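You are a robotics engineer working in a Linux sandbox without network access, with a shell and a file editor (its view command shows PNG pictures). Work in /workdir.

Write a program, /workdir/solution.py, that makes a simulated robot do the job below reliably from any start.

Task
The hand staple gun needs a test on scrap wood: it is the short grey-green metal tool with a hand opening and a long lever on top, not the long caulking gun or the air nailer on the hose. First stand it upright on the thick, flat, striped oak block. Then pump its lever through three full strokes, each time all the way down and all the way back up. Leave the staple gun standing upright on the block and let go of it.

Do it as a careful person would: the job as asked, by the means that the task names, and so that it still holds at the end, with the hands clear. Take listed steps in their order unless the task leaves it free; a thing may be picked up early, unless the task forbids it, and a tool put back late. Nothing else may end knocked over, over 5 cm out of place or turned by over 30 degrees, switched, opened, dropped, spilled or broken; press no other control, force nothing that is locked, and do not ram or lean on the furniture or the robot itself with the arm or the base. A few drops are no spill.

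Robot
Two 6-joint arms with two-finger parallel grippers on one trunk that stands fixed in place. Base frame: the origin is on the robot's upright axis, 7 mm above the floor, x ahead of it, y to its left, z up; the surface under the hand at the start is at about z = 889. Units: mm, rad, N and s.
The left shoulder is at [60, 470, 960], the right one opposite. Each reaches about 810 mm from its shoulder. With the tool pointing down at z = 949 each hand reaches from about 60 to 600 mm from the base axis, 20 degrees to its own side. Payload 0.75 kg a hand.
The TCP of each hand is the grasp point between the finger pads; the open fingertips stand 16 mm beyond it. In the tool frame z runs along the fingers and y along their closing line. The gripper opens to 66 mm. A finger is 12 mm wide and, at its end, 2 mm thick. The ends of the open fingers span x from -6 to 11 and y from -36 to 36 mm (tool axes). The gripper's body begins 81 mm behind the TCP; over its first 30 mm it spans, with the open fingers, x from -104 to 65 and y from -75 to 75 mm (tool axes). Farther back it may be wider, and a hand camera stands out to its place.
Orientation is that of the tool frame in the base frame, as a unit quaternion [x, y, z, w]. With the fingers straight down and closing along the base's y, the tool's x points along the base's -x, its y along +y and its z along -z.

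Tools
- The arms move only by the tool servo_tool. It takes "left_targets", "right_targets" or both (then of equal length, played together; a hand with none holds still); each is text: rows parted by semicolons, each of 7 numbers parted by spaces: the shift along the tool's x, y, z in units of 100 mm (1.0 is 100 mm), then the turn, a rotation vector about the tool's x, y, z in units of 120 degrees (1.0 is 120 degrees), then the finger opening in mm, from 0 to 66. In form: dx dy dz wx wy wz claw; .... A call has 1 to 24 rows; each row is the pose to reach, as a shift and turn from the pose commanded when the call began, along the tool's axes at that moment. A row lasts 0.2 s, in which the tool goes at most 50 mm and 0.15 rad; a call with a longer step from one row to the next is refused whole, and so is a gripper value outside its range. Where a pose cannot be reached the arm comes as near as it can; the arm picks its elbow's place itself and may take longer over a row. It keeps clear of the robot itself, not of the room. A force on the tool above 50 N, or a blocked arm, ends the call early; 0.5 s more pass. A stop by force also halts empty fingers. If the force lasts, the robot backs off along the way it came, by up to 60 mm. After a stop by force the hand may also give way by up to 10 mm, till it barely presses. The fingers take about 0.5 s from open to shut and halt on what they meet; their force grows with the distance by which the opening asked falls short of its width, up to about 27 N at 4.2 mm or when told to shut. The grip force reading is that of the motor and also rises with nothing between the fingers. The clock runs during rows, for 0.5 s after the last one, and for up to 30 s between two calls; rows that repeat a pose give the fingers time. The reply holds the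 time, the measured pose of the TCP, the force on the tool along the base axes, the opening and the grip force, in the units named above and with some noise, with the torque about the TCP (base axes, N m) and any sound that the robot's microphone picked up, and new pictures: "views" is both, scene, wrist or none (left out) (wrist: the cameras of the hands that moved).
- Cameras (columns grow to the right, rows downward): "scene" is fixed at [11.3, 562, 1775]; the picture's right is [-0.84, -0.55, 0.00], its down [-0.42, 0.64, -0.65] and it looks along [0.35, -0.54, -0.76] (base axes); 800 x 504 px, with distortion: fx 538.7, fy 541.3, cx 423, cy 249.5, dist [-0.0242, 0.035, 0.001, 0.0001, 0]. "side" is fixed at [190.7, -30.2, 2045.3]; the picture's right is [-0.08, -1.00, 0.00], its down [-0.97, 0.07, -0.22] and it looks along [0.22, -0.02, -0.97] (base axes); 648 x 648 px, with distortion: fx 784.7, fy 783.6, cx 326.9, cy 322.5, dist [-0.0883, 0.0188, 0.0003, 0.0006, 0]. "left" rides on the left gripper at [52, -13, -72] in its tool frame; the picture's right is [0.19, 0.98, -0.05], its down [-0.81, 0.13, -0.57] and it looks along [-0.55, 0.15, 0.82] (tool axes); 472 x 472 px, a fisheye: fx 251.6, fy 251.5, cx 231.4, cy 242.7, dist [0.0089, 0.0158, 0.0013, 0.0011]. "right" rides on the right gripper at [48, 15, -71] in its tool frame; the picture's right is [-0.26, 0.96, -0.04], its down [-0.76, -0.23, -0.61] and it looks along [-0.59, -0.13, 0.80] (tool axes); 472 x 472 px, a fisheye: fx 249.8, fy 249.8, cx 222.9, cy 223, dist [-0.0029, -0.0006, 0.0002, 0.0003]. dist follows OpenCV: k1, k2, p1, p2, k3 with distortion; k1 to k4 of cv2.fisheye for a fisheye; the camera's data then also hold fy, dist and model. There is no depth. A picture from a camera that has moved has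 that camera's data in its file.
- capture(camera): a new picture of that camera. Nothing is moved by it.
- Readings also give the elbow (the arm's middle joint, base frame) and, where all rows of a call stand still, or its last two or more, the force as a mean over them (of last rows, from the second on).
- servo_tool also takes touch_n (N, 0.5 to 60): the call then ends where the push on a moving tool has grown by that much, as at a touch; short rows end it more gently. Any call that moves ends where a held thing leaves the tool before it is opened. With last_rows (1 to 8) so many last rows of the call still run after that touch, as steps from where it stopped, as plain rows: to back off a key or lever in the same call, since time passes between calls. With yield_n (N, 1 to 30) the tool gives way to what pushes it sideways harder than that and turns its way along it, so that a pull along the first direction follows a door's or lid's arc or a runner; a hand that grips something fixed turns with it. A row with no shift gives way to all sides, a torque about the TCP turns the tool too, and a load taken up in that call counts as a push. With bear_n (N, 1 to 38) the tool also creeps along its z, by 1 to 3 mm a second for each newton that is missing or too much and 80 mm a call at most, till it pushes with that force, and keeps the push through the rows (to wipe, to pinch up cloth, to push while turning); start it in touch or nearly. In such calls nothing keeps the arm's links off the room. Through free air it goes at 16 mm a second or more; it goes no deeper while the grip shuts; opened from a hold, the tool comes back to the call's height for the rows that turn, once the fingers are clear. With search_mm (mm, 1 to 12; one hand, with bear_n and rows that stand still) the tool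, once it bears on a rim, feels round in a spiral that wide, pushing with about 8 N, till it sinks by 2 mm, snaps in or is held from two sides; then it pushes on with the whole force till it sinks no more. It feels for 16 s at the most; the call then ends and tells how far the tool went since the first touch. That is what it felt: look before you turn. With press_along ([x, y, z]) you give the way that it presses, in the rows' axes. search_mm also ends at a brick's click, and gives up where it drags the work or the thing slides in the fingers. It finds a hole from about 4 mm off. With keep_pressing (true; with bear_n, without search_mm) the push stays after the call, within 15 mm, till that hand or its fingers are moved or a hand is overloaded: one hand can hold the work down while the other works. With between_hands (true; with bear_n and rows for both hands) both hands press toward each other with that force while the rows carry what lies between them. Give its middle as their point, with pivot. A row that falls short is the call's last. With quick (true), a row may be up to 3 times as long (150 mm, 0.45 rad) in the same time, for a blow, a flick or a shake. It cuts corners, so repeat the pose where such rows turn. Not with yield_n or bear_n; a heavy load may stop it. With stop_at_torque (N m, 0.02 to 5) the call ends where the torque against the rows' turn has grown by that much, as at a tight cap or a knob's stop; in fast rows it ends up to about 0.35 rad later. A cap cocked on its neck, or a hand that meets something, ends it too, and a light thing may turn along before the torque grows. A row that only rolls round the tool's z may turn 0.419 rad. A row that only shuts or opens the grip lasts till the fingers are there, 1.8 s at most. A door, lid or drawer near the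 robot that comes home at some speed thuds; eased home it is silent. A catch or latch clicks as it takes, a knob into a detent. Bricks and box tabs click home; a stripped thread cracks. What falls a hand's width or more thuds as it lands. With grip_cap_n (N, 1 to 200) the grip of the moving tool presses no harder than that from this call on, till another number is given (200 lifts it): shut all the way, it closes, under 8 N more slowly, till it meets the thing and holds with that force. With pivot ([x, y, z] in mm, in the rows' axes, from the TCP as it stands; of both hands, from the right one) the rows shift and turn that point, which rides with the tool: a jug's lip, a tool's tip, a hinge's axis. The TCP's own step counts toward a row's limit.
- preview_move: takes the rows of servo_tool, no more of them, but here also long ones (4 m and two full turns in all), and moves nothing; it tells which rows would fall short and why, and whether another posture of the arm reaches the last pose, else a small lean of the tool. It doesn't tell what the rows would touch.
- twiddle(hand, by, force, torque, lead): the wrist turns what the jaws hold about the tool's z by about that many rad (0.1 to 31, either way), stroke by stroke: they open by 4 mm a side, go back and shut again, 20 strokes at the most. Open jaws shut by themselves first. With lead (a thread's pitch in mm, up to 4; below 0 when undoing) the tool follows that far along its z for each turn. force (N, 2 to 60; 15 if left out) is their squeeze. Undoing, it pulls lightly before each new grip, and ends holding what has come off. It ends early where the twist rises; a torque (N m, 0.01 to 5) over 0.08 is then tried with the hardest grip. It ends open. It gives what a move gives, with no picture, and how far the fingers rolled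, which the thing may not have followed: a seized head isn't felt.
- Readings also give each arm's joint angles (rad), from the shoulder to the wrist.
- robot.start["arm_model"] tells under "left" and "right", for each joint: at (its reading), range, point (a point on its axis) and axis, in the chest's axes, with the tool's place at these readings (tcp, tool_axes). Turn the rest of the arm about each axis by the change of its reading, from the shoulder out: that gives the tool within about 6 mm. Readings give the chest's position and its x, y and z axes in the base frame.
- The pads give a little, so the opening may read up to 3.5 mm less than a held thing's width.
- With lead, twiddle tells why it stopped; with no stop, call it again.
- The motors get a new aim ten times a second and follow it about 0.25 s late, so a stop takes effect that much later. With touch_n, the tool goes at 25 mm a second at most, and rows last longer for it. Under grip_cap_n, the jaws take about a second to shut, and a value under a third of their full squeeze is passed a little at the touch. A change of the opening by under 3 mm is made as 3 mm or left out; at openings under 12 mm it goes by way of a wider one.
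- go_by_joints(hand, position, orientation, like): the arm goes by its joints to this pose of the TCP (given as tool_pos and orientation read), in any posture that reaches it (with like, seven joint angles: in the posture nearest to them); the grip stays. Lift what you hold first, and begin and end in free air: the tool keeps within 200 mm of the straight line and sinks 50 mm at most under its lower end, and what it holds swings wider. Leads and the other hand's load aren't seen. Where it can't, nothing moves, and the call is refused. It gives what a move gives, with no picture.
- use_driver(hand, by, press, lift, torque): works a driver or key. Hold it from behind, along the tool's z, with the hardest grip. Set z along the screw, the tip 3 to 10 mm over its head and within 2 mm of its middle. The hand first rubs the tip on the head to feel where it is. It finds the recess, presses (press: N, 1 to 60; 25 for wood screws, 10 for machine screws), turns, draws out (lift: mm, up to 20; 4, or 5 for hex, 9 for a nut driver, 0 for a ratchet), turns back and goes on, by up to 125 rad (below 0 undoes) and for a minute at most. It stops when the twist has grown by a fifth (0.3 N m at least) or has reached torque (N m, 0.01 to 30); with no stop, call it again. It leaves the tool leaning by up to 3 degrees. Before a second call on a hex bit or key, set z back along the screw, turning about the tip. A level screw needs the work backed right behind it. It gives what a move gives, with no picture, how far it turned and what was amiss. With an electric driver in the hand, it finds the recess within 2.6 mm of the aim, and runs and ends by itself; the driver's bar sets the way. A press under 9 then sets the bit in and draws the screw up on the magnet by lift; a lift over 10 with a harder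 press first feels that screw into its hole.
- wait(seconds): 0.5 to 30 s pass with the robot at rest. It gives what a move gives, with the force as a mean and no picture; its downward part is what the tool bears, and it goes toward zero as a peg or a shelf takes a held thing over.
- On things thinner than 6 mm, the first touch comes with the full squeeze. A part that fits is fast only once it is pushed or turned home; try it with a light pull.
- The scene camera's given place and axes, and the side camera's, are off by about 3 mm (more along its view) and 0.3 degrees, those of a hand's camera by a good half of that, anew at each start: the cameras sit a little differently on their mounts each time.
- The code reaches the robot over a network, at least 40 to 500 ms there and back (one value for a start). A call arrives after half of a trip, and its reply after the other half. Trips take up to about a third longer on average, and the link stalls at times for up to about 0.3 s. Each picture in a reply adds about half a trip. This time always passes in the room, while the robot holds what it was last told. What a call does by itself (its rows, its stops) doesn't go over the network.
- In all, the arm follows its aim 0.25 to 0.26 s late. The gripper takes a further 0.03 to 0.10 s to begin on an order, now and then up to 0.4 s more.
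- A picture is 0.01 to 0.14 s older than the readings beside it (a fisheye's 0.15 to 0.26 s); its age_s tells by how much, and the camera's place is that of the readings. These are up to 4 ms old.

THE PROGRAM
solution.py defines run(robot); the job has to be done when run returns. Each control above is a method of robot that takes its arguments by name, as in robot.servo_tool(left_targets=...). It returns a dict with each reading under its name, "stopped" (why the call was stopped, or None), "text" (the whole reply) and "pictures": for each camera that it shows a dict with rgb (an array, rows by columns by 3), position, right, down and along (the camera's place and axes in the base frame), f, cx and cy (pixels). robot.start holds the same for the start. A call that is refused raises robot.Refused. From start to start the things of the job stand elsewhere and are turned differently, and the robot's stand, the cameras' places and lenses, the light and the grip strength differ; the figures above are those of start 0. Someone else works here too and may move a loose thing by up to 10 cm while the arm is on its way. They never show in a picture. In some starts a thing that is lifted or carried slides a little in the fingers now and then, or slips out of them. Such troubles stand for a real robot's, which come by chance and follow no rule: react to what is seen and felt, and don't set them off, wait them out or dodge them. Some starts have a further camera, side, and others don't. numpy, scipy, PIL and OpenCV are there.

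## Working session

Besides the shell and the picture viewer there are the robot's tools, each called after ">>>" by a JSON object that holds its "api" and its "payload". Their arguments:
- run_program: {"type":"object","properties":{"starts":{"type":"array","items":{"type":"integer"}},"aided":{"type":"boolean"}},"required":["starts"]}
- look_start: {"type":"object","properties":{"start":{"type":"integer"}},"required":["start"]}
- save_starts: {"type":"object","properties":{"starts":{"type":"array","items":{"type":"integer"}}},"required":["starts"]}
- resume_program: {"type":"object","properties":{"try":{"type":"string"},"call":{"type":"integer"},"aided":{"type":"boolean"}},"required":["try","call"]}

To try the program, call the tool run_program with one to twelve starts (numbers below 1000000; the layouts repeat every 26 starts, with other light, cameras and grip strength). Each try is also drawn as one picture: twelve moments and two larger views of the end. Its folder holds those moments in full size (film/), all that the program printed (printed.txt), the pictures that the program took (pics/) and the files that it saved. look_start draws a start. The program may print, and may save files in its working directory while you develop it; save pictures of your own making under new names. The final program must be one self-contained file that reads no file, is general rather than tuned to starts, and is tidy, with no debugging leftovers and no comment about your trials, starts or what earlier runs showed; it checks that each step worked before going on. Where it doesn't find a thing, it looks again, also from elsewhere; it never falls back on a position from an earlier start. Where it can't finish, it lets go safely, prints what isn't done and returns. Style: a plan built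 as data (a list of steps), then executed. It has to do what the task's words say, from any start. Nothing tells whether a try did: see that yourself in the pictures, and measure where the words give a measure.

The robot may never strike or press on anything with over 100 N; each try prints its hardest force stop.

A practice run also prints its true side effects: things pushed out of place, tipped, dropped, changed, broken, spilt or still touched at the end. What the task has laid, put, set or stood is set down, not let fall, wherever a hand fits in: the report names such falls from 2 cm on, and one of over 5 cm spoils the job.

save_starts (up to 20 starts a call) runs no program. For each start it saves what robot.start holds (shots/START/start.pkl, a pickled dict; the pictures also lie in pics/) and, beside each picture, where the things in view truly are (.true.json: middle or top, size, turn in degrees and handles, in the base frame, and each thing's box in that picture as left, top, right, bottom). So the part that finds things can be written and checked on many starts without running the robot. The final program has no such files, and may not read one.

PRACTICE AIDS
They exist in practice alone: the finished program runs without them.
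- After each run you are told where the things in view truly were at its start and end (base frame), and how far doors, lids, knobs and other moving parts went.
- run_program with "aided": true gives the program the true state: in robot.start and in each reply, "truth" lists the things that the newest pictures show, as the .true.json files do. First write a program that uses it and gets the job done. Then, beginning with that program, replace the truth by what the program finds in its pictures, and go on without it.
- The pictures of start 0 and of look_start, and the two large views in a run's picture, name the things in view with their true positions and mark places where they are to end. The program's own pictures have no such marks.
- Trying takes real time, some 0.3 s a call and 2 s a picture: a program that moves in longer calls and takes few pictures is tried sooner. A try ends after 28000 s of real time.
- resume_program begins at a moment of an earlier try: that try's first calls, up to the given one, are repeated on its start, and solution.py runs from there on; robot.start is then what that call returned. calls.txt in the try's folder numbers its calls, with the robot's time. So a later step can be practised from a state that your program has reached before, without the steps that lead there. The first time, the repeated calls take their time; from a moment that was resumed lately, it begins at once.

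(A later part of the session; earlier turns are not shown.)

```bash
cd /workdir && ls -la . src exp runs v | head -120 && cat src/a_geom.py
```

```text
.:
total 68
drwxr-xr-x  9 agent agent 4096 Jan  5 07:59 .
drwxr-xr-x 22 root  root  4096 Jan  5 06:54 ..
-rw-r--r--  1 agent agent  905 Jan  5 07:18 common.py
-rw-r--r--  1 agent agent 1413 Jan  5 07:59 dev.py
drwxr-xr-x  2 agent agent 4096 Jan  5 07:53 exp
-rw-r--r--  1 agent agent  884 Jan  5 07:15 mont.py
drwxr-xr-x  2 agent agent 4096 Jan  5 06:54 pics
drwxr-xr-x 13 agent agent 4096 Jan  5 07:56 runs
drwxr-xr-x 42 agent agent 4096 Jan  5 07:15 shots
-rw-r--r--  1 agent agent 3363 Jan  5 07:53 solution.py
drwxr-xr-x  2 agent agent 4096 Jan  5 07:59 src
drwxr-xr-x  3 agent agent 4096 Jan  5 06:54 start0
-rw-r--r--  1 agent agent  715 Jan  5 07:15 summ.py
-rw-r--r--  1 agent agent 1461 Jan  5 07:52 t_col.py
-rw-r--r--  1 agent agent 1015 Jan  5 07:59 t_vis.py
drwxr-xr-x  2 agent agent 4096 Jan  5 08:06 v

exp:
total 28
drwxr-xr-x 2 agent agent 4096 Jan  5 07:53 .
drwxr-xr-x 9 agent agent 4096 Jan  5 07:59 ..
-rw-r--r-- 1 agent agent 1379 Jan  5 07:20 e1.py
-rw-r--r-- 1 agent agent  773 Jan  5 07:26 e2.py
-rw-r--r-- 1 agent agent 1529 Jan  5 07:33 e3.py
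-rw-r--r-- 1 agent agent  308 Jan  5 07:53 e4.py
-rw-r--r-- 1 agent agent 3055 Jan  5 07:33 lib.py

runs:
total 52
drwxr-xr-x 13 agent agent 4096 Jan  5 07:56 .
drwxr-xr-x  9 agent agent 4096 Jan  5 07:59 ..
drwxr-xr-x  4 agent agent 4096 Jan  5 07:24 003_start21
drwxr-xr-x  4 agent agent 4096 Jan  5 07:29 004_start13
drwxr-xr-x  4 agent agent 4096 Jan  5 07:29 004_start21
drwxr-xr-x  4 agent agent 4096 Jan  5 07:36 005_start22
drwxr-xr-x  4 agent agent 4096 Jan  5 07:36 005_start9
drwxr-xr-x  4 agent agent 4096 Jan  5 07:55 006_start16
drwxr-xr-x  4 agent agent 4096 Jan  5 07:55 006_start24
drwxr-xr-x  4 agent agent 4096 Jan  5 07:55 006_start3
drwxr-xr-x  4 agent agent 4096 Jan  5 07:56 006_start4
drwxr-xr-x  4 agent agent 4096 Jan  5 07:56 006_start8
drwxr-xr-x  4 agent agent 4096 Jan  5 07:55 006_start9

src:
total 44
drwxr-xr-x 2 agent agent  4096 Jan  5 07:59 .
drwxr-xr-x 9 agent agent  4096 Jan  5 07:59 ..
-rw-r--r-- 1 agent agent  7113 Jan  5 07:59 a_geom.py
-rw-r--r-- 1 agent agent  4749 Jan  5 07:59 b_arm.py
-rw-r--r-- 1 agent agent 18400 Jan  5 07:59 c_vision.py

v:
total 57424
drwxr-xr-x 2 agent agent    4096 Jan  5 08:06 .
drwxr-xr-x 9 agent agent    4096 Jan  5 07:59 ..
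-rw-r--r-- 1 agent agent 2284622 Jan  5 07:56 a.png
-rw-r--r-- 1 agent agent 1820732 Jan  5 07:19 guns.png
-rw-r--r-- 1 agent agent  590502 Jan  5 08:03 o0.png
-rw-r--r-- 1 agent agent  572936 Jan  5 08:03 o1.png
-rw-r--r-- 1 agent agent  622404 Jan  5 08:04 o10.png
-rw-r--r-- 1 agent agent  601316 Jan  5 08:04 o11.png
-rw-r--r-- 1 agent agent  636555 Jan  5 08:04 o12.png
-rw-r--r-- 1 agent agent  620287 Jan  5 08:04 o13.png
-rw-r--r-- 1 agent agent  659181 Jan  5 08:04 o14.png
-rw-r--r-- 1 agent agent  579979 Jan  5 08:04 o15.png
-rw-r--r-- 1 agent agent  599421 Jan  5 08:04 o16.png
-rw-r--r-- 1 agent agent  649461 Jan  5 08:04 o17.png
-rw-r--r-- 1 agent agent  592746 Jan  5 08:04 o18.png
-rw-r--r-- 1 agent agent  610858 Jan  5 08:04 o19.png
-rw-r--r-- 1 agent agent  579983 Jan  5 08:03 o2.png
-rw-r--r-- 1 agent agent  621000 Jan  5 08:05 o20.png
-rw-r--r-- 1 agent agent  632093 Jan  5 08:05 o21.png
-rw-r--r-- 1 agent agent  555373 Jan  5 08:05 o22.png
-rw-r--r-- 1 agent agent  510807 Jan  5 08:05 o23.png
-rw-r--r-- 1 agent agent  635955 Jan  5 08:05 o24.png
-rw-r--r-- 1 agent agent  631146 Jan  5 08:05 o25.png
-rw-r--r-- 1 agent agent  603839 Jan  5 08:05 o26.png
-rw-r--r-- 1 agent agent  586231 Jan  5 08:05 o27.png
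-rw-r--r-- 1 agent agent  567381 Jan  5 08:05 o28.png
-rw-r--r-- 1 agent agent  591964 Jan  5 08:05 o29.png
-rw-r--r-- 1 agent agent  553973 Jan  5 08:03 o3.png
-rw-r--r-- 1 agent agent  546550 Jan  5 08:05 o30.png
-rw-r--r-- 1 agent agent  649297 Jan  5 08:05 o31.png
-rw-r--r-- 1 agent agent  535567 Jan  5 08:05 o32.png
-rw-r--r-- 1 agent agent  586873 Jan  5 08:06 o33.png
-rw-r--r-- 1 agent agent  676032 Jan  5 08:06 o34.png
-rw-r--r-- 1 agent agent  563916 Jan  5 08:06 o35.png
-rw-r--r-- 1 agent agent  604708 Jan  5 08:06 o36.png
-rw-r--r-- 1 agent agent  626554 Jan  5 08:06 o37.png
-rw-r--r-- 1 agent agent  641344 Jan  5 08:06 o38.png
-rw-r--r-- 1 agent agent  571512 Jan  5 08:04 o4.png
-rw-r--r-- 1 agent agent  608651 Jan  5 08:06 o41.png
-rw-r--r-- 1 agent agent  573354 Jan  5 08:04 o5.png
-rw-r--r-- 1 agent agent  561138 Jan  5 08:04 o6.png
-rw-r--r-- 1 agent agent  590134 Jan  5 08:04 o7.png
-rw-r--r-- 1 agent agent  603908 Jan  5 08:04 o8.png
-rw-r--r-- 1 agent agent  612673 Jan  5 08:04 o9.png
-rw-r--r-- 1 agent agent 3394082 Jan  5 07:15 scene0.png
-rw-r--r-- 1 agent agent 3696788 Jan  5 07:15 scene12.png
-rw-r--r-- 1 agent agent 3471537 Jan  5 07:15 scene18.png
-rw-r--r-- 1 agent agent 1227967 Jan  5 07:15 scene24.png
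-rw-r--r-- 1 agent agent 3507213 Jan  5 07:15 scene6.png
-rw-r--r-- 1 agent agent 2748910 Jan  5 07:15 side0.png
-rw-r--r-- 1 agent agent 2565736 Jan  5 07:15 side12.png
-rw-r--r-- 1 agent agent 2783207 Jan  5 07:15 side18.png
-rw-r--r-- 1 agent agent  897934 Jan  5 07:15 side24.png
-rw-r--r-- 1 agent agent 2555209 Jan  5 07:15 side6.png
-rw-r--r-- 1 agent agent 2136455 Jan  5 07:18 top0.png
-rw-r--r-- 1 agent agent 1478558 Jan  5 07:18 top1.png
-rw-r--r-- 1 agent agent     996 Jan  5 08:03 w0.pkl
-rw-r--r-- 1 agent agent     996 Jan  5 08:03 w1.pkl
-rw-r--r-- 1 agent agent     996 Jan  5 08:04 w10.pkl
-rw-r--r-- 1 agent agent     996 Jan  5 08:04 w11.pkl
-rw-r--r-- 1 agent agent     996 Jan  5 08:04 w12.pkl
-rw-r--r-- 1 agent agent     996 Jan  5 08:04 w13.pkl
-rw-r--r-- 1 agent agent     996 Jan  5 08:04 w14.pkl
-rw-r--r-- 1 agent agent     996 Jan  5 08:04 w15.pkl
"""Stand the staple gun on the oak block and pump its lever three times.

The gun, the block and the things near them are found by fitting box models to the edges in the
pictures.  From what is seen a plan is built as a list of steps and then executed.  Every step
checks its own result; where one fails, the robot lets go, looks again and plans anew.

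Lengths are in mm and angles in rad.  A pose is a 4 x 4 matrix.
"""
from dataclasses import dataclass, replace
from functools import lru_cache
from itertools import product

import cv2
import numpy as np
from scipy.spatial.transform import Rotation

DEG = np.pi / 180
UP = np.array([0.0, 0.0, 1.0])


# ---------------------------------------------------------------- poses

def turn(axis, angle):
    """Pose (or stack of poses) that turns about the axis 'x', 'y' or 'z'."""
    angle = np.asarray(angle, float)
    i, j = {"x": (1, 2), "y": (2, 0), "z": (0, 1)}[axis]
    pose = np.tile(np.eye(4), angle.shape + (1, 1))
    pose[..., i, i] = pose[..., j, j] = np.cos(angle)
    pose[..., j, i] = np.sin(angle)
    pose[..., i, j] = -np.sin(angle)
    return pose


def shift(x=0.0, y=0.0, z=0.0):
    """Pose (or stack of poses) that only shifts."""
    offset = np.stack(np.broadcast_arrays(x, y, z), -1)
    pose = np.tile(np.eye(4), offset.shape[:-1] + (1, 1))
    pose[..., :3, 3] = offset
    return pose


def nudged(pose, step):
    """The pose shifted by step[:3] and turned in place by the rotation vector step[3:]."""
    new = pose.copy()
    new[:3, 3] += step[:3]
    new[:3, :3] = cv2.Rodrigues(np.array(step[3:6], float))[0] @ pose[:3, :3]
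    return new


def step_between(first, second):
    """The step with which `nudged` makes the second pose of the first."""
    rotation = Rotation.from_matrix(second[:3, :3] @ first[:3, :3].T).as_rotvec()
    return np.r_[second[:3, 3] - first[:3, 3], rotation]


def inverse(pose):
    return np.linalg.inv(pose)


def place(pose, points):
    """Points given in the pose's own frame, in the frame around it."""
    points = np.asarray(points, float)
    if pose.ndim == 2:
        return points @ pose[:3, :3].T + pose[:3, 3]
    return points @ np.swapaxes(pose[..., :3, :3], -1, -2) + pose[..., None, :3, 3]


def length(vectors):
    return np.linalg.norm(vectors, axis=-1)


def unit(vectors):
    return vectors / (length(vectors)[..., None] + 1e-9)


def wrapped(angle):
    return (angle + np.pi) % (2 * np.pi) - np.pi


def yaw_of(pose):
    return np.arctan2(pose[..., 1, 0], pose[..., 0, 0])


def tilt_of(pose):
    return np.arccos(np.clip(pose[..., 2, 2], -1, 1))


def standing(x, y, z, yaw):
    return shift(x, y, z) @ turn("z", yaw)


# ---------------------------------------------------------------- shapes

def box(x, y, z, rounding=0.5, frame=np.eye(4)):
    """A box between the given bounds as (pose of its middle, half sizes, edge rounding)."""
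    bounds = np.array([x, y, z], float)
    return frame @ shift(*bounds.mean(1)), np.ptp(bounds, axis=1) / 2, rounding


class Shape:
    """A solid made of rounded boxes, with sample points along their edges."""

    def __init__(self, boxes, spacing):
        self.boxes = [(inverse(pose), half) for pose, half, _ in boxes]
        rows = []
        for number, (pose, half, rounding) in enumerate(boxes):
            axes, inner = pose[:3, :3].T, half - rounding
            for i, one, other in product(range(3), (-1, 1), (-1, 1)):
                j, k = (i + 1) % 3, (i + 2) % 3
                count = max(1, round(2 * inner[i] / spacing))
                middle = pose[:3, 3] + one * inner[j] * axes[j] + other * inner[k] * axes[k]
                for along in ((np.arange(count) + 0.5) / count * 2 - 1) * inner[i]:
                    rows.append([*(middle + along * axes[i]), *axes[i], *(one * axes[j]),
                                 *(other * axes[k]), rounding, number])
        rows = np.array(rows)
        self.points, self.tangents, self.face_a, self.face_b = np.split(rows[:, :12], 4, axis=1)
        self.rounding, self.owner = rows[:, 12:13], rows[:, 13]
        self.middle = (self.points.min(0) + self.points.max(0)) / 2

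    def distance(self, points):
        """Distance of the points from the solid, below zero inside it."""
        nearest = np.inf
        for to_box, half in self.boxes:
            excess = np.abs(place(to_box, points)) - half
            nearest = np.minimum(nearest, length(np.maximum(excess, 0)) + np.minimum(excess.max(-1), 0))
        return nearest

    def crossed(self, points, rays, owner=-1):
        """Whether the solid lies ahead of each point on its ray, and whether behind it."""
        ahead, behind = np.zeros((2, len(points)), bool)
        for number, (to_box, half) in enumerate(self.boxes):
            start, way = place(to_box, points), rays @ to_box[:3, :3].T + 1e-9
            first, second = (-half - start) / way, (half - start) / way
            enter, leave = np.minimum(first, second).max(1), np.maximum(first, second).min(1)
            hit = (enter < leave) & (owner != number)
            ahead |= hit & (leave > 0)
            behind |= hit & (enter < 0)
        return ahead, behind

    def edges(self, eye):
        """Edges seen from the eye: points, tangents, outward normals, and which are outline."""
        sight = unit(eye - self.points)
        facing_a, facing_b = (self.face_a * sight).sum(1) > 0, (self.face_b * sight).sum(1) > 0
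        rim, corner = facing_a != facing_b, unit(self.face_a + self.face_b)
        across = unit(np.cross(self.tangents, sight))
        across *= np.sign((across * corner).sum(1, keepdims=True))
        normals = np.where(rim[:, None], across, corner)
        points = self.points + self.rounding * normals
        hidden, backed = self.crossed(points + 1.2 * normals, sight, self.owner)
        seen = (facing_a | facing_b) & ~hidden & (np.abs((self.tangents * sight).sum(1)) < 0.93)
        return points[seen], self.tangents[seen], across[seen], (rim & ~backed)[seen]


# The gun's frame: origin under the middle of its base, x toward its head, z up.  All shapes have
# their usual size here; the size that they have in this room is fitted.
LEVER_TRAVEL = 24 * DEG
BLOCK_HALF = np.array([130.0, 100.0])
BLOCK_HEIGHT = 38.0


def lever_frame(pressed):
    """Frame at the lever's hinge; the lever lies along its -x."""
    return shift(46.8, 0, 109.5) @ turn("y", 18 * DEG - pressed)


@lru_cache(maxsize=None)
def gun_shape(pressed=0.0):
    return Shape([box((-87.5, 87.5), (-15, 15), (0, 25), 1),
                  box((39.5, 87.5), (-15, 15), (21, 115), 3),
                  box((-87.5, -69), (-15, 15), (21, 72), 1),
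                  box((-87.5, 36), (-15, 15), (67, 89), 4.5),
                  box((-146, -9), (-12.5, 12.5), (-5, 5), 3, lever_frame(pressed))], 6)


BLOCK = Shape([box((-130, 130), (-100, 100), (0, BLOCK_HEIGHT), 1.5)], 9)
BOARD = Shape([box((-160, 160), (-10, 10), (12, 114))], 9)
CRADLE = Shape([box((-140, 140), (-60, 60), (0, 12))]
               + [box((x - 15, x + 15), (y - 15, y + 15), (10, 61))
                  for x, y in product((-115, 115), (-26, 26))], 9)
```

```bash
cd /workdir && cat src/b_arm.py src/c_vision.py
```

```text
# ---------------------------------------------------------------- the arms' build

SIDES = ("left", "right")
OPEN = 66.0


def frustum(first, second, count=(3, 3, 5)):
    """Points that fill the solid between two rectangles, each (x0, x1, y0, y1, z)."""
    return np.array([(x, y, z) for x0, x1, y0, y1, z in np.linspace(first, second, count[2])
                     for x, y in product(np.linspace(x0, x1, count[0]), np.linspace(y0, y1, count[1]))])


def finger_parts(opening):
    inner = opening / 2
    tip, knee = (-4, 9, inner, inner + 3, 16), (-16, 20, inner + 3, inner + 42, -40)
    root = (-20, 24, inner + 4, inner + 42, -81)
    return [part * [1, sign, 1] for sign in (-1, 1)
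            for part in (frustum(tip, knee, (3, 2, 7)), frustum(knee, root, (4, 2, 4)))]


class Arm:
    """Kinematics and outline of one arm.  All its six angles count right-handed."""

    def __init__(self, start, side):
        model = start["arm_model"][side]
        points = np.array(model["point"]) + start["chest position"]
        self.side = side
        self.shoulder = points[1]
        upper = points[3] - points[1]
        self.upper, self.fore = length(upper), length(points[5] - points[3])
        self.tool = length(np.array(model["tcp"]) - model["point"][5])
        outward = np.cross(model["axis"][1], UP)
        self.crook = np.arctan2(upper @ outward, upper[2]) - model["at"][1]
        self.limits = np.delete(np.array(model["range"]), 2, 0)
        self.signs = np.where([1, 0, 0, 1, 0, 1], np.sign(model["axis"][0][2]), 1)
        camera = inverse(self.pose(start)) @ camera_pose(start["pictures"][side])
        self.body = [place(camera, frustum((-10, 10, -10, 10, 0), (-10, 10, -10, 10, -20), (3, 3, 3))),
                     frustum((-25, 25, -75, 75, -81), (-25, 25, -75, 75, -105), (4, 11, 2)),
                     frustum((-30, 30, -35, 35, -105), (-30, 30, -35, 35, -220)),
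                     frustum((-104, -58, -23, 23, -81), (-104, -25, -23, 23, -135), (4, 3, 4))]

    def pose(self, reply):
        pose = shift(*reply[self.side + "_tool_pos"])
        pose[:3, :3] = Rotation.from_quat(reply[self.side + "_orientation"]).as_matrix()
        return pose

    def angles(self, reply):
        return np.delete(reply[self.side + "_joint angles"], 2) * self.signs

    def frames(self, angles):
        """Poses of the upper arm, the forearm and the tool."""
        waist, lift, elbow, roll, bend, twist = np.moveaxis(angles, -1, 0)
        upper = shift(*self.shoulder) @ turn("z", waist) @ turn("y", lift + self.crook)
        fore = upper @ shift(z=self.upper) @ turn("y", elbow - self.crook)
        wrist = fore @ shift(z=self.fore) @ turn("z", roll) @ turn("y", bend) @ turn("z", twist)
        return upper, fore, wrist @ shift(z=self.tool)

    def solve(self, poses):
        """Joint angles for tool poses, and by how much the arm could stretch further."""
        wrist = poses[..., :3, 3] - self.tool * poses[..., :3, 2] - self.shoulder
        a, b, span = self.upper, self.fore, length(wrist)
        waist, slope = np.arctan2(wrist[..., 1], wrist[..., 0]), np.arccos(wrist[..., 2] / span)
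        lift = slope - np.arccos(np.clip((a * a + span ** 2 - b * b) / (2 * a * span), -1, 1)) - self.crook
        fore = slope + np.arccos(np.clip((b * b + span ** 2 - a * a) / (2 * b * span), -1, 1))
        rest = turn("y", -fore) @ turn("z", -waist) @ poses
        angles = [waist, lift, fore - lift, np.arctan2(rest[..., 1, 2], rest[..., 0, 2]), tilt_of(rest),
                  np.arctan2(rest[..., 2, 1], -rest[..., 2, 0])]
        return np.stack(angles, -1), a + b - span

    def slack(self, poses):
        """Room that tool poses leave to a stretched arm, a joint's limit and a straight wrist."""
        angles, stretch = self.solve(poses)
        to_limit = np.minimum(angles - self.limits[:, 0], self.limits[:, 1] - angles).min(-1)
        return np.minimum(stretch - 6, 200 * np.minimum(to_limit - 0.08, angles[..., 4] - 0.2))

    def hand_points(self, opening):
        return np.vstack(finger_parts(opening) + self.body)

    def link_parts(self, angles):
        upper, fore, _ = self.frames(angles)
        return [place(frame, frustum((-28, 28, -32, 32, 0), (-28, 28, -32, 32, size), (2, 2, 9)))
                for frame, size in ((upper, self.upper), (fore, self.fore))]

    def visible_parts(self, reply, camera):
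        """Convex pieces of the arm that may hide things from the named camera."""
        pose, fingers = self.pose(reply), finger_parts(reply[self.side + "_opening"])
        if camera == self.side:
            return [place(pose, part) for part in fingers]
        return [place(pose, part) for part in fingers + self.body] + self.link_parts(self.angles(reply))


# ---------------------------------------------------------------- seeing

# A picture's tone has three channels: log brightness, red against green, and green against blue.
# A tint says in which direction of these a thing differs from the bench.
TINTS = {"steel": np.array([-0.25, -1.0, 0.0], np.float32), "wood": np.array([0.0, 0.6, 0.7], np.float32)}


def camera_pose(picture):
    pose = shift(*picture["position"])
    pose[:3, :3] = np.transpose([picture["right"], picture["down"], picture["along"]])
    return pose


def blur(image, sigma):
    return cv2.GaussianBlur(image, (0, 0), sigma)


def gradients(image):
    return cv2.Sobel(image, cv2.CV_32F, 1, 0) / 8, cv2.Sobel(image, cv2.CV_32F, 0, 1) / 8


def sample(image, pixels):
    """The image's values at a two-dimensional array of pixels, zero outside it."""
    pixels = np.clip(pixels, -50, 3000).astype(np.float32)
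    return cv2.remap(image, pixels[..., 0], pixels[..., 1], cv2.INTER_LINEAR)


@dataclass
class Thing:
    shape: Shape
    tint: str
    pose: np.ndarray
    size: float
    loose: bool = False                 # not known to rest on a surface
    stretch: tuple = (1.0, 1.0, 1.0)

    def to_room(self, points):
        return place(self.pose, np.asarray(points) * self.size * self.stretch)

    def to_own(self, points):
        return place(inverse(self.pose), points) / self.size / self.stretch

    def distance(self, points):
        return self.shape.distance(self.to_own(points)) * self.size

    @property
    def middle(self):
        return self.to_room(self.shape.middle)

    def moved(self, step):
        """The thing shifted, and turned about its middle."""
        about = shift(*self.middle)
        return replace(self, pose=nudged(about, np.asarray(step, float)) @ inverse(about) @ self.pose)

    def zoomed(self, eye, factor):
        """The larger and farther thing that looks the same from the eye."""
        step = np.r_[(self.pose[:3, 3] - eye) * (factor - 1), 0, 0, 0]
        return replace(self, pose=nudged(self.pose, step), size=self.size * factor)


class View:
    """One picture, prepared for matching.  `pose` is the camera's `given` pose as corrected."""

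    def __init__(self, name, picture, robot_parts):
        self.name, self.picture, self.on_hand = name, picture, name in SIDES
        self.given = self.pose = self.expected = camera_pose(picture)
        self.doubt = np.repeat([6.0, 3 * DEG] if self.on_hand else [3.5, 0.3 * DEG], 3)
        red, green, blue = np.moveaxis(np.log(blur(picture["rgb"].astype(np.float32), 0.6) + 14), 2, 0)
        self.tone = np.dstack([(red + green + blue) / 3, 3 * blur(red - green, 0.7), 1.5 * blur(green - blue, 0.7)])
        clear = np.ones(red.shape, np.uint8)
        for part in robot_parts:
            pixels = self.project(part[unit(part - self.eye) @ self.pose[:3, 2] > 0.2])
            if len(pixels) > 2:
                cv2.fillConvexPoly(clear, cv2.convexHull(pixels.round().astype(np.int32)), 0)
        if self.on_hand:
            rows, columns = np.indices(red.shape)
            clear[np.hypot(columns - picture["cx"], rows - picture["cy"]) > 0.56 * len(red)] = 0
        self.clear = cv2.erode(clear, np.ones((5, 5), np.uint8), borderValue=0).astype(np.float32)
        self.maps = {}

    @property
    def eye(self):
        return self.pose[:3, 3]

    def project(self, points):
        lens, k = self.picture, self.picture["dist"]
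        x, y, z = np.moveaxis((points - self.eye) @ self.pose[:3, :3], -1, 0)
        radius = np.hypot(x, y) + 1e-9
        if lens["model"] == "fisheye":
            angle = np.arctan2(radius, z)
            a2 = np.minimum(angle ** 2, 2)
            gain = angle * (1 + a2 * (k[0] + a2 * (k[1] + a2 * (k[2] + a2 * k[3])))) / radius
            u, v = x * gain, y * gain
        else:
            z = np.maximum(z, 0.2 * radius)
            x, y, r2 = x / z, y / z, np.minimum((radius / z) ** 2, 1.2)
            gain = 1 + r2 * (k[0] + r2 * (k[1] + r2 * k[4]))
            u = x * gain + 2 * k[2] * x * y + k[3] * (r2 + 2 * x * x)
            v = y * gain + k[2] * (r2 + 2 * y * y) + 2 * k[3] * x * y
        return np.stack([lens["f"] * u + lens["cx"], lens["fy"] * v + lens["cy"]], -1)

    def edge_map(self, tint):
        """At half size: the direction of edges (as doubled angles) and of the rise in the tint."""
        if tint not in self.maps:
            dx, dy = gradients(blur(self.tone, 0.8))
            energy = (dx * dx + dy * dy).sum(2) + 0.04 ** 2
            tx, ty = dx @ TINTS[tint], dy @ TINTS[tint]
            steepness = np.sqrt(tx * tx + ty * ty + 0.05 ** 2)
            layers = np.dstack([(dx * dx - dy * dy).sum(2) / energy, 2 * (dx * dy).sum(2) / energy,
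                                tx / steepness, ty / steepness]) * self.clear[..., None]
            self.maps[tint] = np.ascontiguousarray(blur(layers, 1.3)[::2, ::2])
        return self.maps[tint]

    def outline(self, thing, others=()):
        """The thing's visible edges: points, pixels, normals in the picture, weights, is-outline."""
        points, tangents, normals, outer = thing.shape.edges(thing.to_own(self.eye))
        points, along, out = thing.to_room([points, points + tangents, points + normals])
        pixels, along, out = self.project(np.array([points, along, out]))
        across = unit((along - pixels)[:, ::-1] * [1, -1])
        across *= np.sign(((out - pixels) * across).sum(1, keepdims=True))
        weights = np.minimum(length(along - pixels), 1.0) * np.where(outer, 1.0, 0.35)
        for other in others:
            own = other.to_own(points)
            weights[other.shape.crossed(own, unit(other.to_own(self.eye) - own))[0]] = 0
        keep = (weights > 0) & (unit(points - self.eye) @ self.pose[:3, 2] > 0.15)
        return points[keep], pixels[keep], across[keep], weights[keep], outer[keep]

    def match(self, thing, offsets, others=()):
        """How well the thing's edges match the picture when shifted by each of the pixel offsets."""
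        _, pixels, across, weights, outer = self.outline(thing, others)
        if len(pixels) < 8:
            return np.zeros(offsets.shape[:2])
        cells, (nx, ny) = (pixels / 2).round().astype(int), across.T
        corner = cells.min(0)
        template = np.zeros((*(np.ptp(cells, axis=0)[::-1] + 1), 4), np.float32)
        np.add.at(template, tuple((cells - corner).T[::-1]),
                  weights[:, None] * np.c_[nx * nx - ny * ny, 2 * nx * ny, -nx * outer, -ny * outer])
        offsets = np.clip(offsets / 2, -150, 150)
        low = np.floor(offsets.min((0, 1)))
        size = (np.ceil(offsets.max((0, 1))) - low).astype(int) + template.shape[1::-1] + 1
        window = cv2.warpAffine(self.edge_map(thing.tint), np.c_[np.eye(2), -corner - low], tuple(size),
                                flags=cv2.INTER_NEAREST)
        scores = sum(cv2.matchTemplate(a, b, cv2.TM_CCORR) for a, b in zip(cv2.split(window), cv2.split(template)))
        return sample(scores, offsets - low) / (weights.sum() + 10)

    def nearest_edges(self, pixels, across, reach):
        """For each pixel the offset along its normal to the likeliest edge, and how clear that is."""
        steps = np.arange(-np.ceil(2 * reach) - 2, np.ceil(2 * reach) + 3)
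        line = pixels[:, None] + steps[None, :, None] * across[:, None]
        tangent = (across[:, ::-1] * [1, -1])[:, None]
        before, on, after = (sample(self.tone, line + k * tangent) for k in (-1.5, 0, 1.5))
        profile = (before + on + after) / 3
        slope = length(profile[:, 2:] - profile[:, :-2]) / 2
        askew = length(after - before)[:, 2:-2] / 3
        left, peak, right = slope[:, :-2], slope[:, 1:-1], slope[:, 2:]
        clarity = peak ** 2 / (peak ** 2 + 3 * askew ** 2 + 0.03 ** 2) * ((peak > left) & (peak >= right))
        clarity *= sample(self.clear, line[:, 2:-2])
        where = steps[2:-2] + np.clip(0.5 * (right - left) / (np.abs(2 * peak - left - right) + 1e-6), -0.5, 0.5)
        best = np.arange(len(pixels)), np.argmax(clarity * np.exp(-0.5 * (where / reach) ** 2), 1)
        return where[best], clarity[best]

    def evidence(self, thing, others=()):
        """Weight of the thing's outline that is found in the picture, and weight that is in view."""
        _, pixels, across, weights, outer = self.outline(thing, others)
        if not outer.any():
            return np.zeros(2)
        pixels, weights = pixels[outer], weights[outer] * sample(self.clear, pixels[None, outer])[0]
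        offsets, clarity = self.nearest_edges(pixels, across[outer], 1.5)
        return np.array([weights @ (np.minimum(1.4 * clarity, 1) * np.exp(-0.5 * (offsets / 1.3) ** 2)),
                         weights.sum()])


def support(views, thing, others=()):
    """Share of the thing's outline, as far as it is in view, that the pictures confirm."""
    found, in_view = sum(view.evidence(thing, others) for view in views)
    return found / (in_view + 3)


def without(things, thing):
    return [other for other in things if other is not thing]


def adjust(views, things, fixed=(), reaches=(4, 3, 2, 1.5, 1.5), level=0.0, cameras=True):
    """Fit things and camera poses to the edges by least squares; return the fitted things.

    `fixed` things only serve to set the cameras.  With `level`, the common height and size of
    the things are fitted too, the height within about that much."""
    things = list(things)
    doubts = [[level, level / 600]]
    for thing in things:
        doubts.append([30, 30, 30, 0.15, 0.15, 0.3] if thing.loose else [30, 30, 0, 0, 0, 0.3])
        doubts.append([0.004 if level else 0] * 3)
    doubts = np.concatenate(doubts + [view.doubt * cameras for view in views]) + 1e-6
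    first_view, change = 2 + 9 * len(things), np.zeros(len(doubts))
    change[first_view:] = cameras * np.ravel([step_between(view.expected, view.pose) for view in views])
    for reach in reaches:
        normal, pull = np.diag(doubts ** -2), -change / doubts ** 2
        everything = [*things, *fixed]
        for (v, view), (t, thing) in product(enumerate(views), enumerate(everything)):
            points, pixels, across, weights, _ = view.outline(thing, without(everything, thing))
            if len(points) < 8:
                continue
            offsets, clarity = view.nearest_edges(pixels, across, reach)
            weights = weights * clarity * np.maximum(1 - (offsets / (1.8 * reach)) ** 2, 0) ** 2 / (0.5 * reach) ** 2
            slope = ((view.project(points + np.eye(3)[:, None]) - pixels) * across).sum(2).T
            rows = np.zeros((len(points), len(doubts)))
            rows[:, first_view + 6 * v:first_view + 6 * v + 6] = -np.c_[slope, np.cross(points - view.eye, slope)]
            if t < len(things):
                growth = (slope @ thing.pose[:3, :3]) * place(inverse(thing.pose), points)
                rows[:, 0], rows[:, 1] = slope[:, 2], growth.sum(1)
                rows[:, 2 + 9 * t:11 + 9 * t] = np.c_[slope, np.cross(points - thing.middle, slope), growth]
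            normal += rows.T @ (rows * weights[:, None])
            pull += rows.T @ (weights * offsets)
        step = np.linalg.solve(normal, pull)
        change += step
        for t, thing in enumerate(things):
            own = step[2 + 9 * t:11 + 9 * t]
            things[t] = replace(thing.moved(own[:6] + [0, 0, step[0], 0, 0, 0]), size=thing.size * (1 + step[1]),
                                stretch=thing.stretch * (1 + own[6:]))
        for view, own in zip(views, step[first_view:].reshape(-1, 6)):
            view.pose = nudged(view.pose, own)
    return things


def square(radius, spacing):
    """A square grid of two-dimensional offsets."""
    steps = np.arange(-np.ceil(radius / spacing), np.ceil(radius / spacing) + 1) * spacing
    return np.stack(np.meshgrid(steps, steps, indexing="ij"), -1)


def best_cell(scores):
    return np.unravel_index(np.argmax(scores), scores.shape)


def aim(view, things):
    """Turn the camera, within its doubt, so that known things match best; return the match."""
    spread, best = 2.5 * view.doubt[3] + 0.3 * DEG, (-np.inf, view.expected)
    sight = unit(sum(unit(thing.middle - view.eye) for thing in things))
    sideways = unit(np.cross(sight, view.given[:3, 0]))
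    turns = square(spread, 1.5 / view.picture["f"]) @ [sideways, np.cross(sight, sideways)]
    for roll in np.arange(-(spread // (2 * DEG)), spread // (2 * DEG) + 1) * 2 * DEG:
        view.pose = nudged(view.expected, np.r_[0, 0, 0, roll * sight])
        scores = -0.01 * (length(turns) ** 2 + roll ** 2) / view.doubt[3] ** 2
        for thing in things:
            seen_at = view.project(thing.middle - np.cross(turns, thing.middle - view.eye))
            scores += view.match(thing, seen_at - view.project(thing.middle), without(things, thing))
        if scores.max() > best[0]:
            best = scores.max(), nudged(view.pose, np.r_[0, 0, 0, turns[best_cell(scores)]])
    view.pose = best[1]
    return best[0]


def likely_spots(views, thing, count):
    """Places on the bench, at the height of the thing's middle, where its tint stands out."""
    grid = square(700, 10)[30:111] + [600, 0]
    points = np.dstack([grid, np.full(grid.shape[:2], thing.middle[2])])
    width = np.ptp(thing.shape.points, axis=0)[:2].min() / 60 + 1.3
    scores = 0
    for view in views:
        pixels = view.project(points)
        clear, tint = sample(view.clear, pixels), sample(blur(view.tone @ TINTS[thing.tint], 2), pixels)
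        if clear.any():
            tint = np.clip(tint - np.median(tint[clear > 0]), -0.15, 0.6) * clear
            around = blur(tint, 3 * width) / (blur(clear, 3 * width) + 0.01)
            scores = scores + blur(tint - around * clear, width)
    scores = scores + np.zeros(grid.shape[:2], np.float32)
    peaks = scores == cv2.dilate(scores, np.ones((9, 9)))
    return grid[peaks][np.argsort(-scores[peaks])[:count]]


def scan(views, thing, spots, radius, turns, others=(), count=4):
    """The best few distinct (match, thing) for the thing turned and moved to near the spots."""
    grid = np.pad(square(radius, 3), ((0, 0), (0, 0), (0, 1)))
    found = []
    for spot, angle in product(spots, turns):
        trial = thing.moved([*(spot - thing.middle[:2]), 0, 0, 0, angle])
        scores = sum(view.match(trial, view.project(trial.middle + grid) - view.project(trial.middle), others)
                     for view in views)
        found.append((scores.max(), trial.moved([*grid[best_cell(scores)], 0, 0, 0])))
    distinct = []
    for score, trial in sorted(found, key=lambda pair: -pair[0]):
        if len(distinct) < count and all(
                length(step_between(trial.pose, kept.pose) * np.repeat([1, 100], 3)) > 30 for _, kept in distinct):
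            distinct.append((score, trial))
    return distinct


def find(views, thing, spots, radius, turns, others=(), **freedom):
    """The thing, fitted where it matches the views best near the spots, and its match."""
    fitted = [adjust(views, [trial], others, cameras=False, **freedom)[0]
              for _, trial in scan(views, thing, spots, radius, turns, others)]
    scores = [np.mean([view.match(trial, square(1, 1), others).max() for view in views])
              + support(views, trial, others) for trial in fitted]
    return fitted[np.argmax(scores)], max(scores)


HALF_TURN, FULL_TURN = np.arange(0, 180, 5) * DEG, np.arange(0, 360, 7.5) * DEG


def find_work(lead, views):
    """Find block and gun in the lead view, then their distance and size with the other views."""
    lead.pose = lead.expected
    found = []
    for height in range(680, 1130, 55):
        block = Thing(BLOCK, "wood", shift(z=height), 1.0)
        found.append(find([lead], block, likely_spots([lead], block, 3), 60, HALF_TURN, level=20))
    block = max(found, key=lambda pair: pair[1])[0]
    block = block.zoomed(lead.eye, 1 / block.size)
    gun = Thing(gun_shape(), "steel", shift(z=block.pose[2, 3]), 1.0)
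    gun, _ = find([lead], gun, likely_spots([lead], gun, 6), 55, FULL_TURN, [block])
    options = [[gun.zoomed(lead.eye, size), block.zoomed(lead.eye, size)] for size in np.arange(0.86, 1.15, 0.02)]
    things = max(options, key=lambda option: sum(aim(view, option) for view in without(views, lead)))
    for view in without(views, lead):
        aim(view, things)
    gun, block = adjust(views, things, reaches=(5, 4, 3, 2, 2, 1.5), level=40)
    gun, _ = find(views, gun, [gun.middle[:2], *likely_spots(views, gun, 2)], 45, FULL_TURN, [block])
    return adjust(views, [gun, block], reaches=(3, 2, 1.5, 1.5), level=20)


def find_clutter(views, gun, block):
    """The board and the cradle that it stands on, as far as the pictures confirm them."""
    known = [gun, block]
    for shape in (BOARD, CRADLE):
        thing = Thing(shape, "wood", shift(z=block.pose[2, 3]), block.size)
        spots = [spot for spot in likely_spots(views, thing, 12)
                 if length(spot - gun.middle[:2]) < 520 and block.distance(np.r_[spot, block.middle[2]]) > 30]
        spots = [other.middle[:2] for other in known[2:]] or spots[:4]
        if spots:
            thing, _ = find(views, thing, spots, 90, HALF_TURN, known)
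            if support(views, thing, known) > 0.3:
                known.append(thing)
    return known[2:]


def find_brink(views, gun, block):
    """Frame on the bench's front edge, its x pointing onto the bench."""
    height, near = block.pose[2, 3], min(gun.middle[0], block.middle[0])
    depths, lengths = np.arange(-330.0, 0), np.arange(-300.0, 500, 5)
    grid = np.stack(np.broadcast_arrays(depths[:, None], lengths, 0.0), -1)
    best = -np.inf, None
    for angle in np.arange(-20, 20.1, 0.25) * DEG:
        frame, scores = standing(near, block.middle[1], height, angle), 0
        points = place(frame, grid)
        for view in views:
            pixels = view.project(points)
            nx, ny = np.moveaxis(unit(np.gradient(pixels, axis=1))[..., ::-1] * [1, -1], -1, 0)
            edges = sample(view.edge_map("wood"), pixels / 2)
            scores = scores + (edges[..., 0] * (nx * nx - ny * ny) + edges[..., 1] * 2 * nx * ny).mean(1)
        behind = np.array([scores[k + 14:k + 80].max(initial=0) for k in range(len(scores))])
        scores = scores - 0.7 * behind
        if scores.max() > best[0]:
            best = scores.max(), frame @ shift(depths[np.argmax(scores)])
    return best[1]
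```

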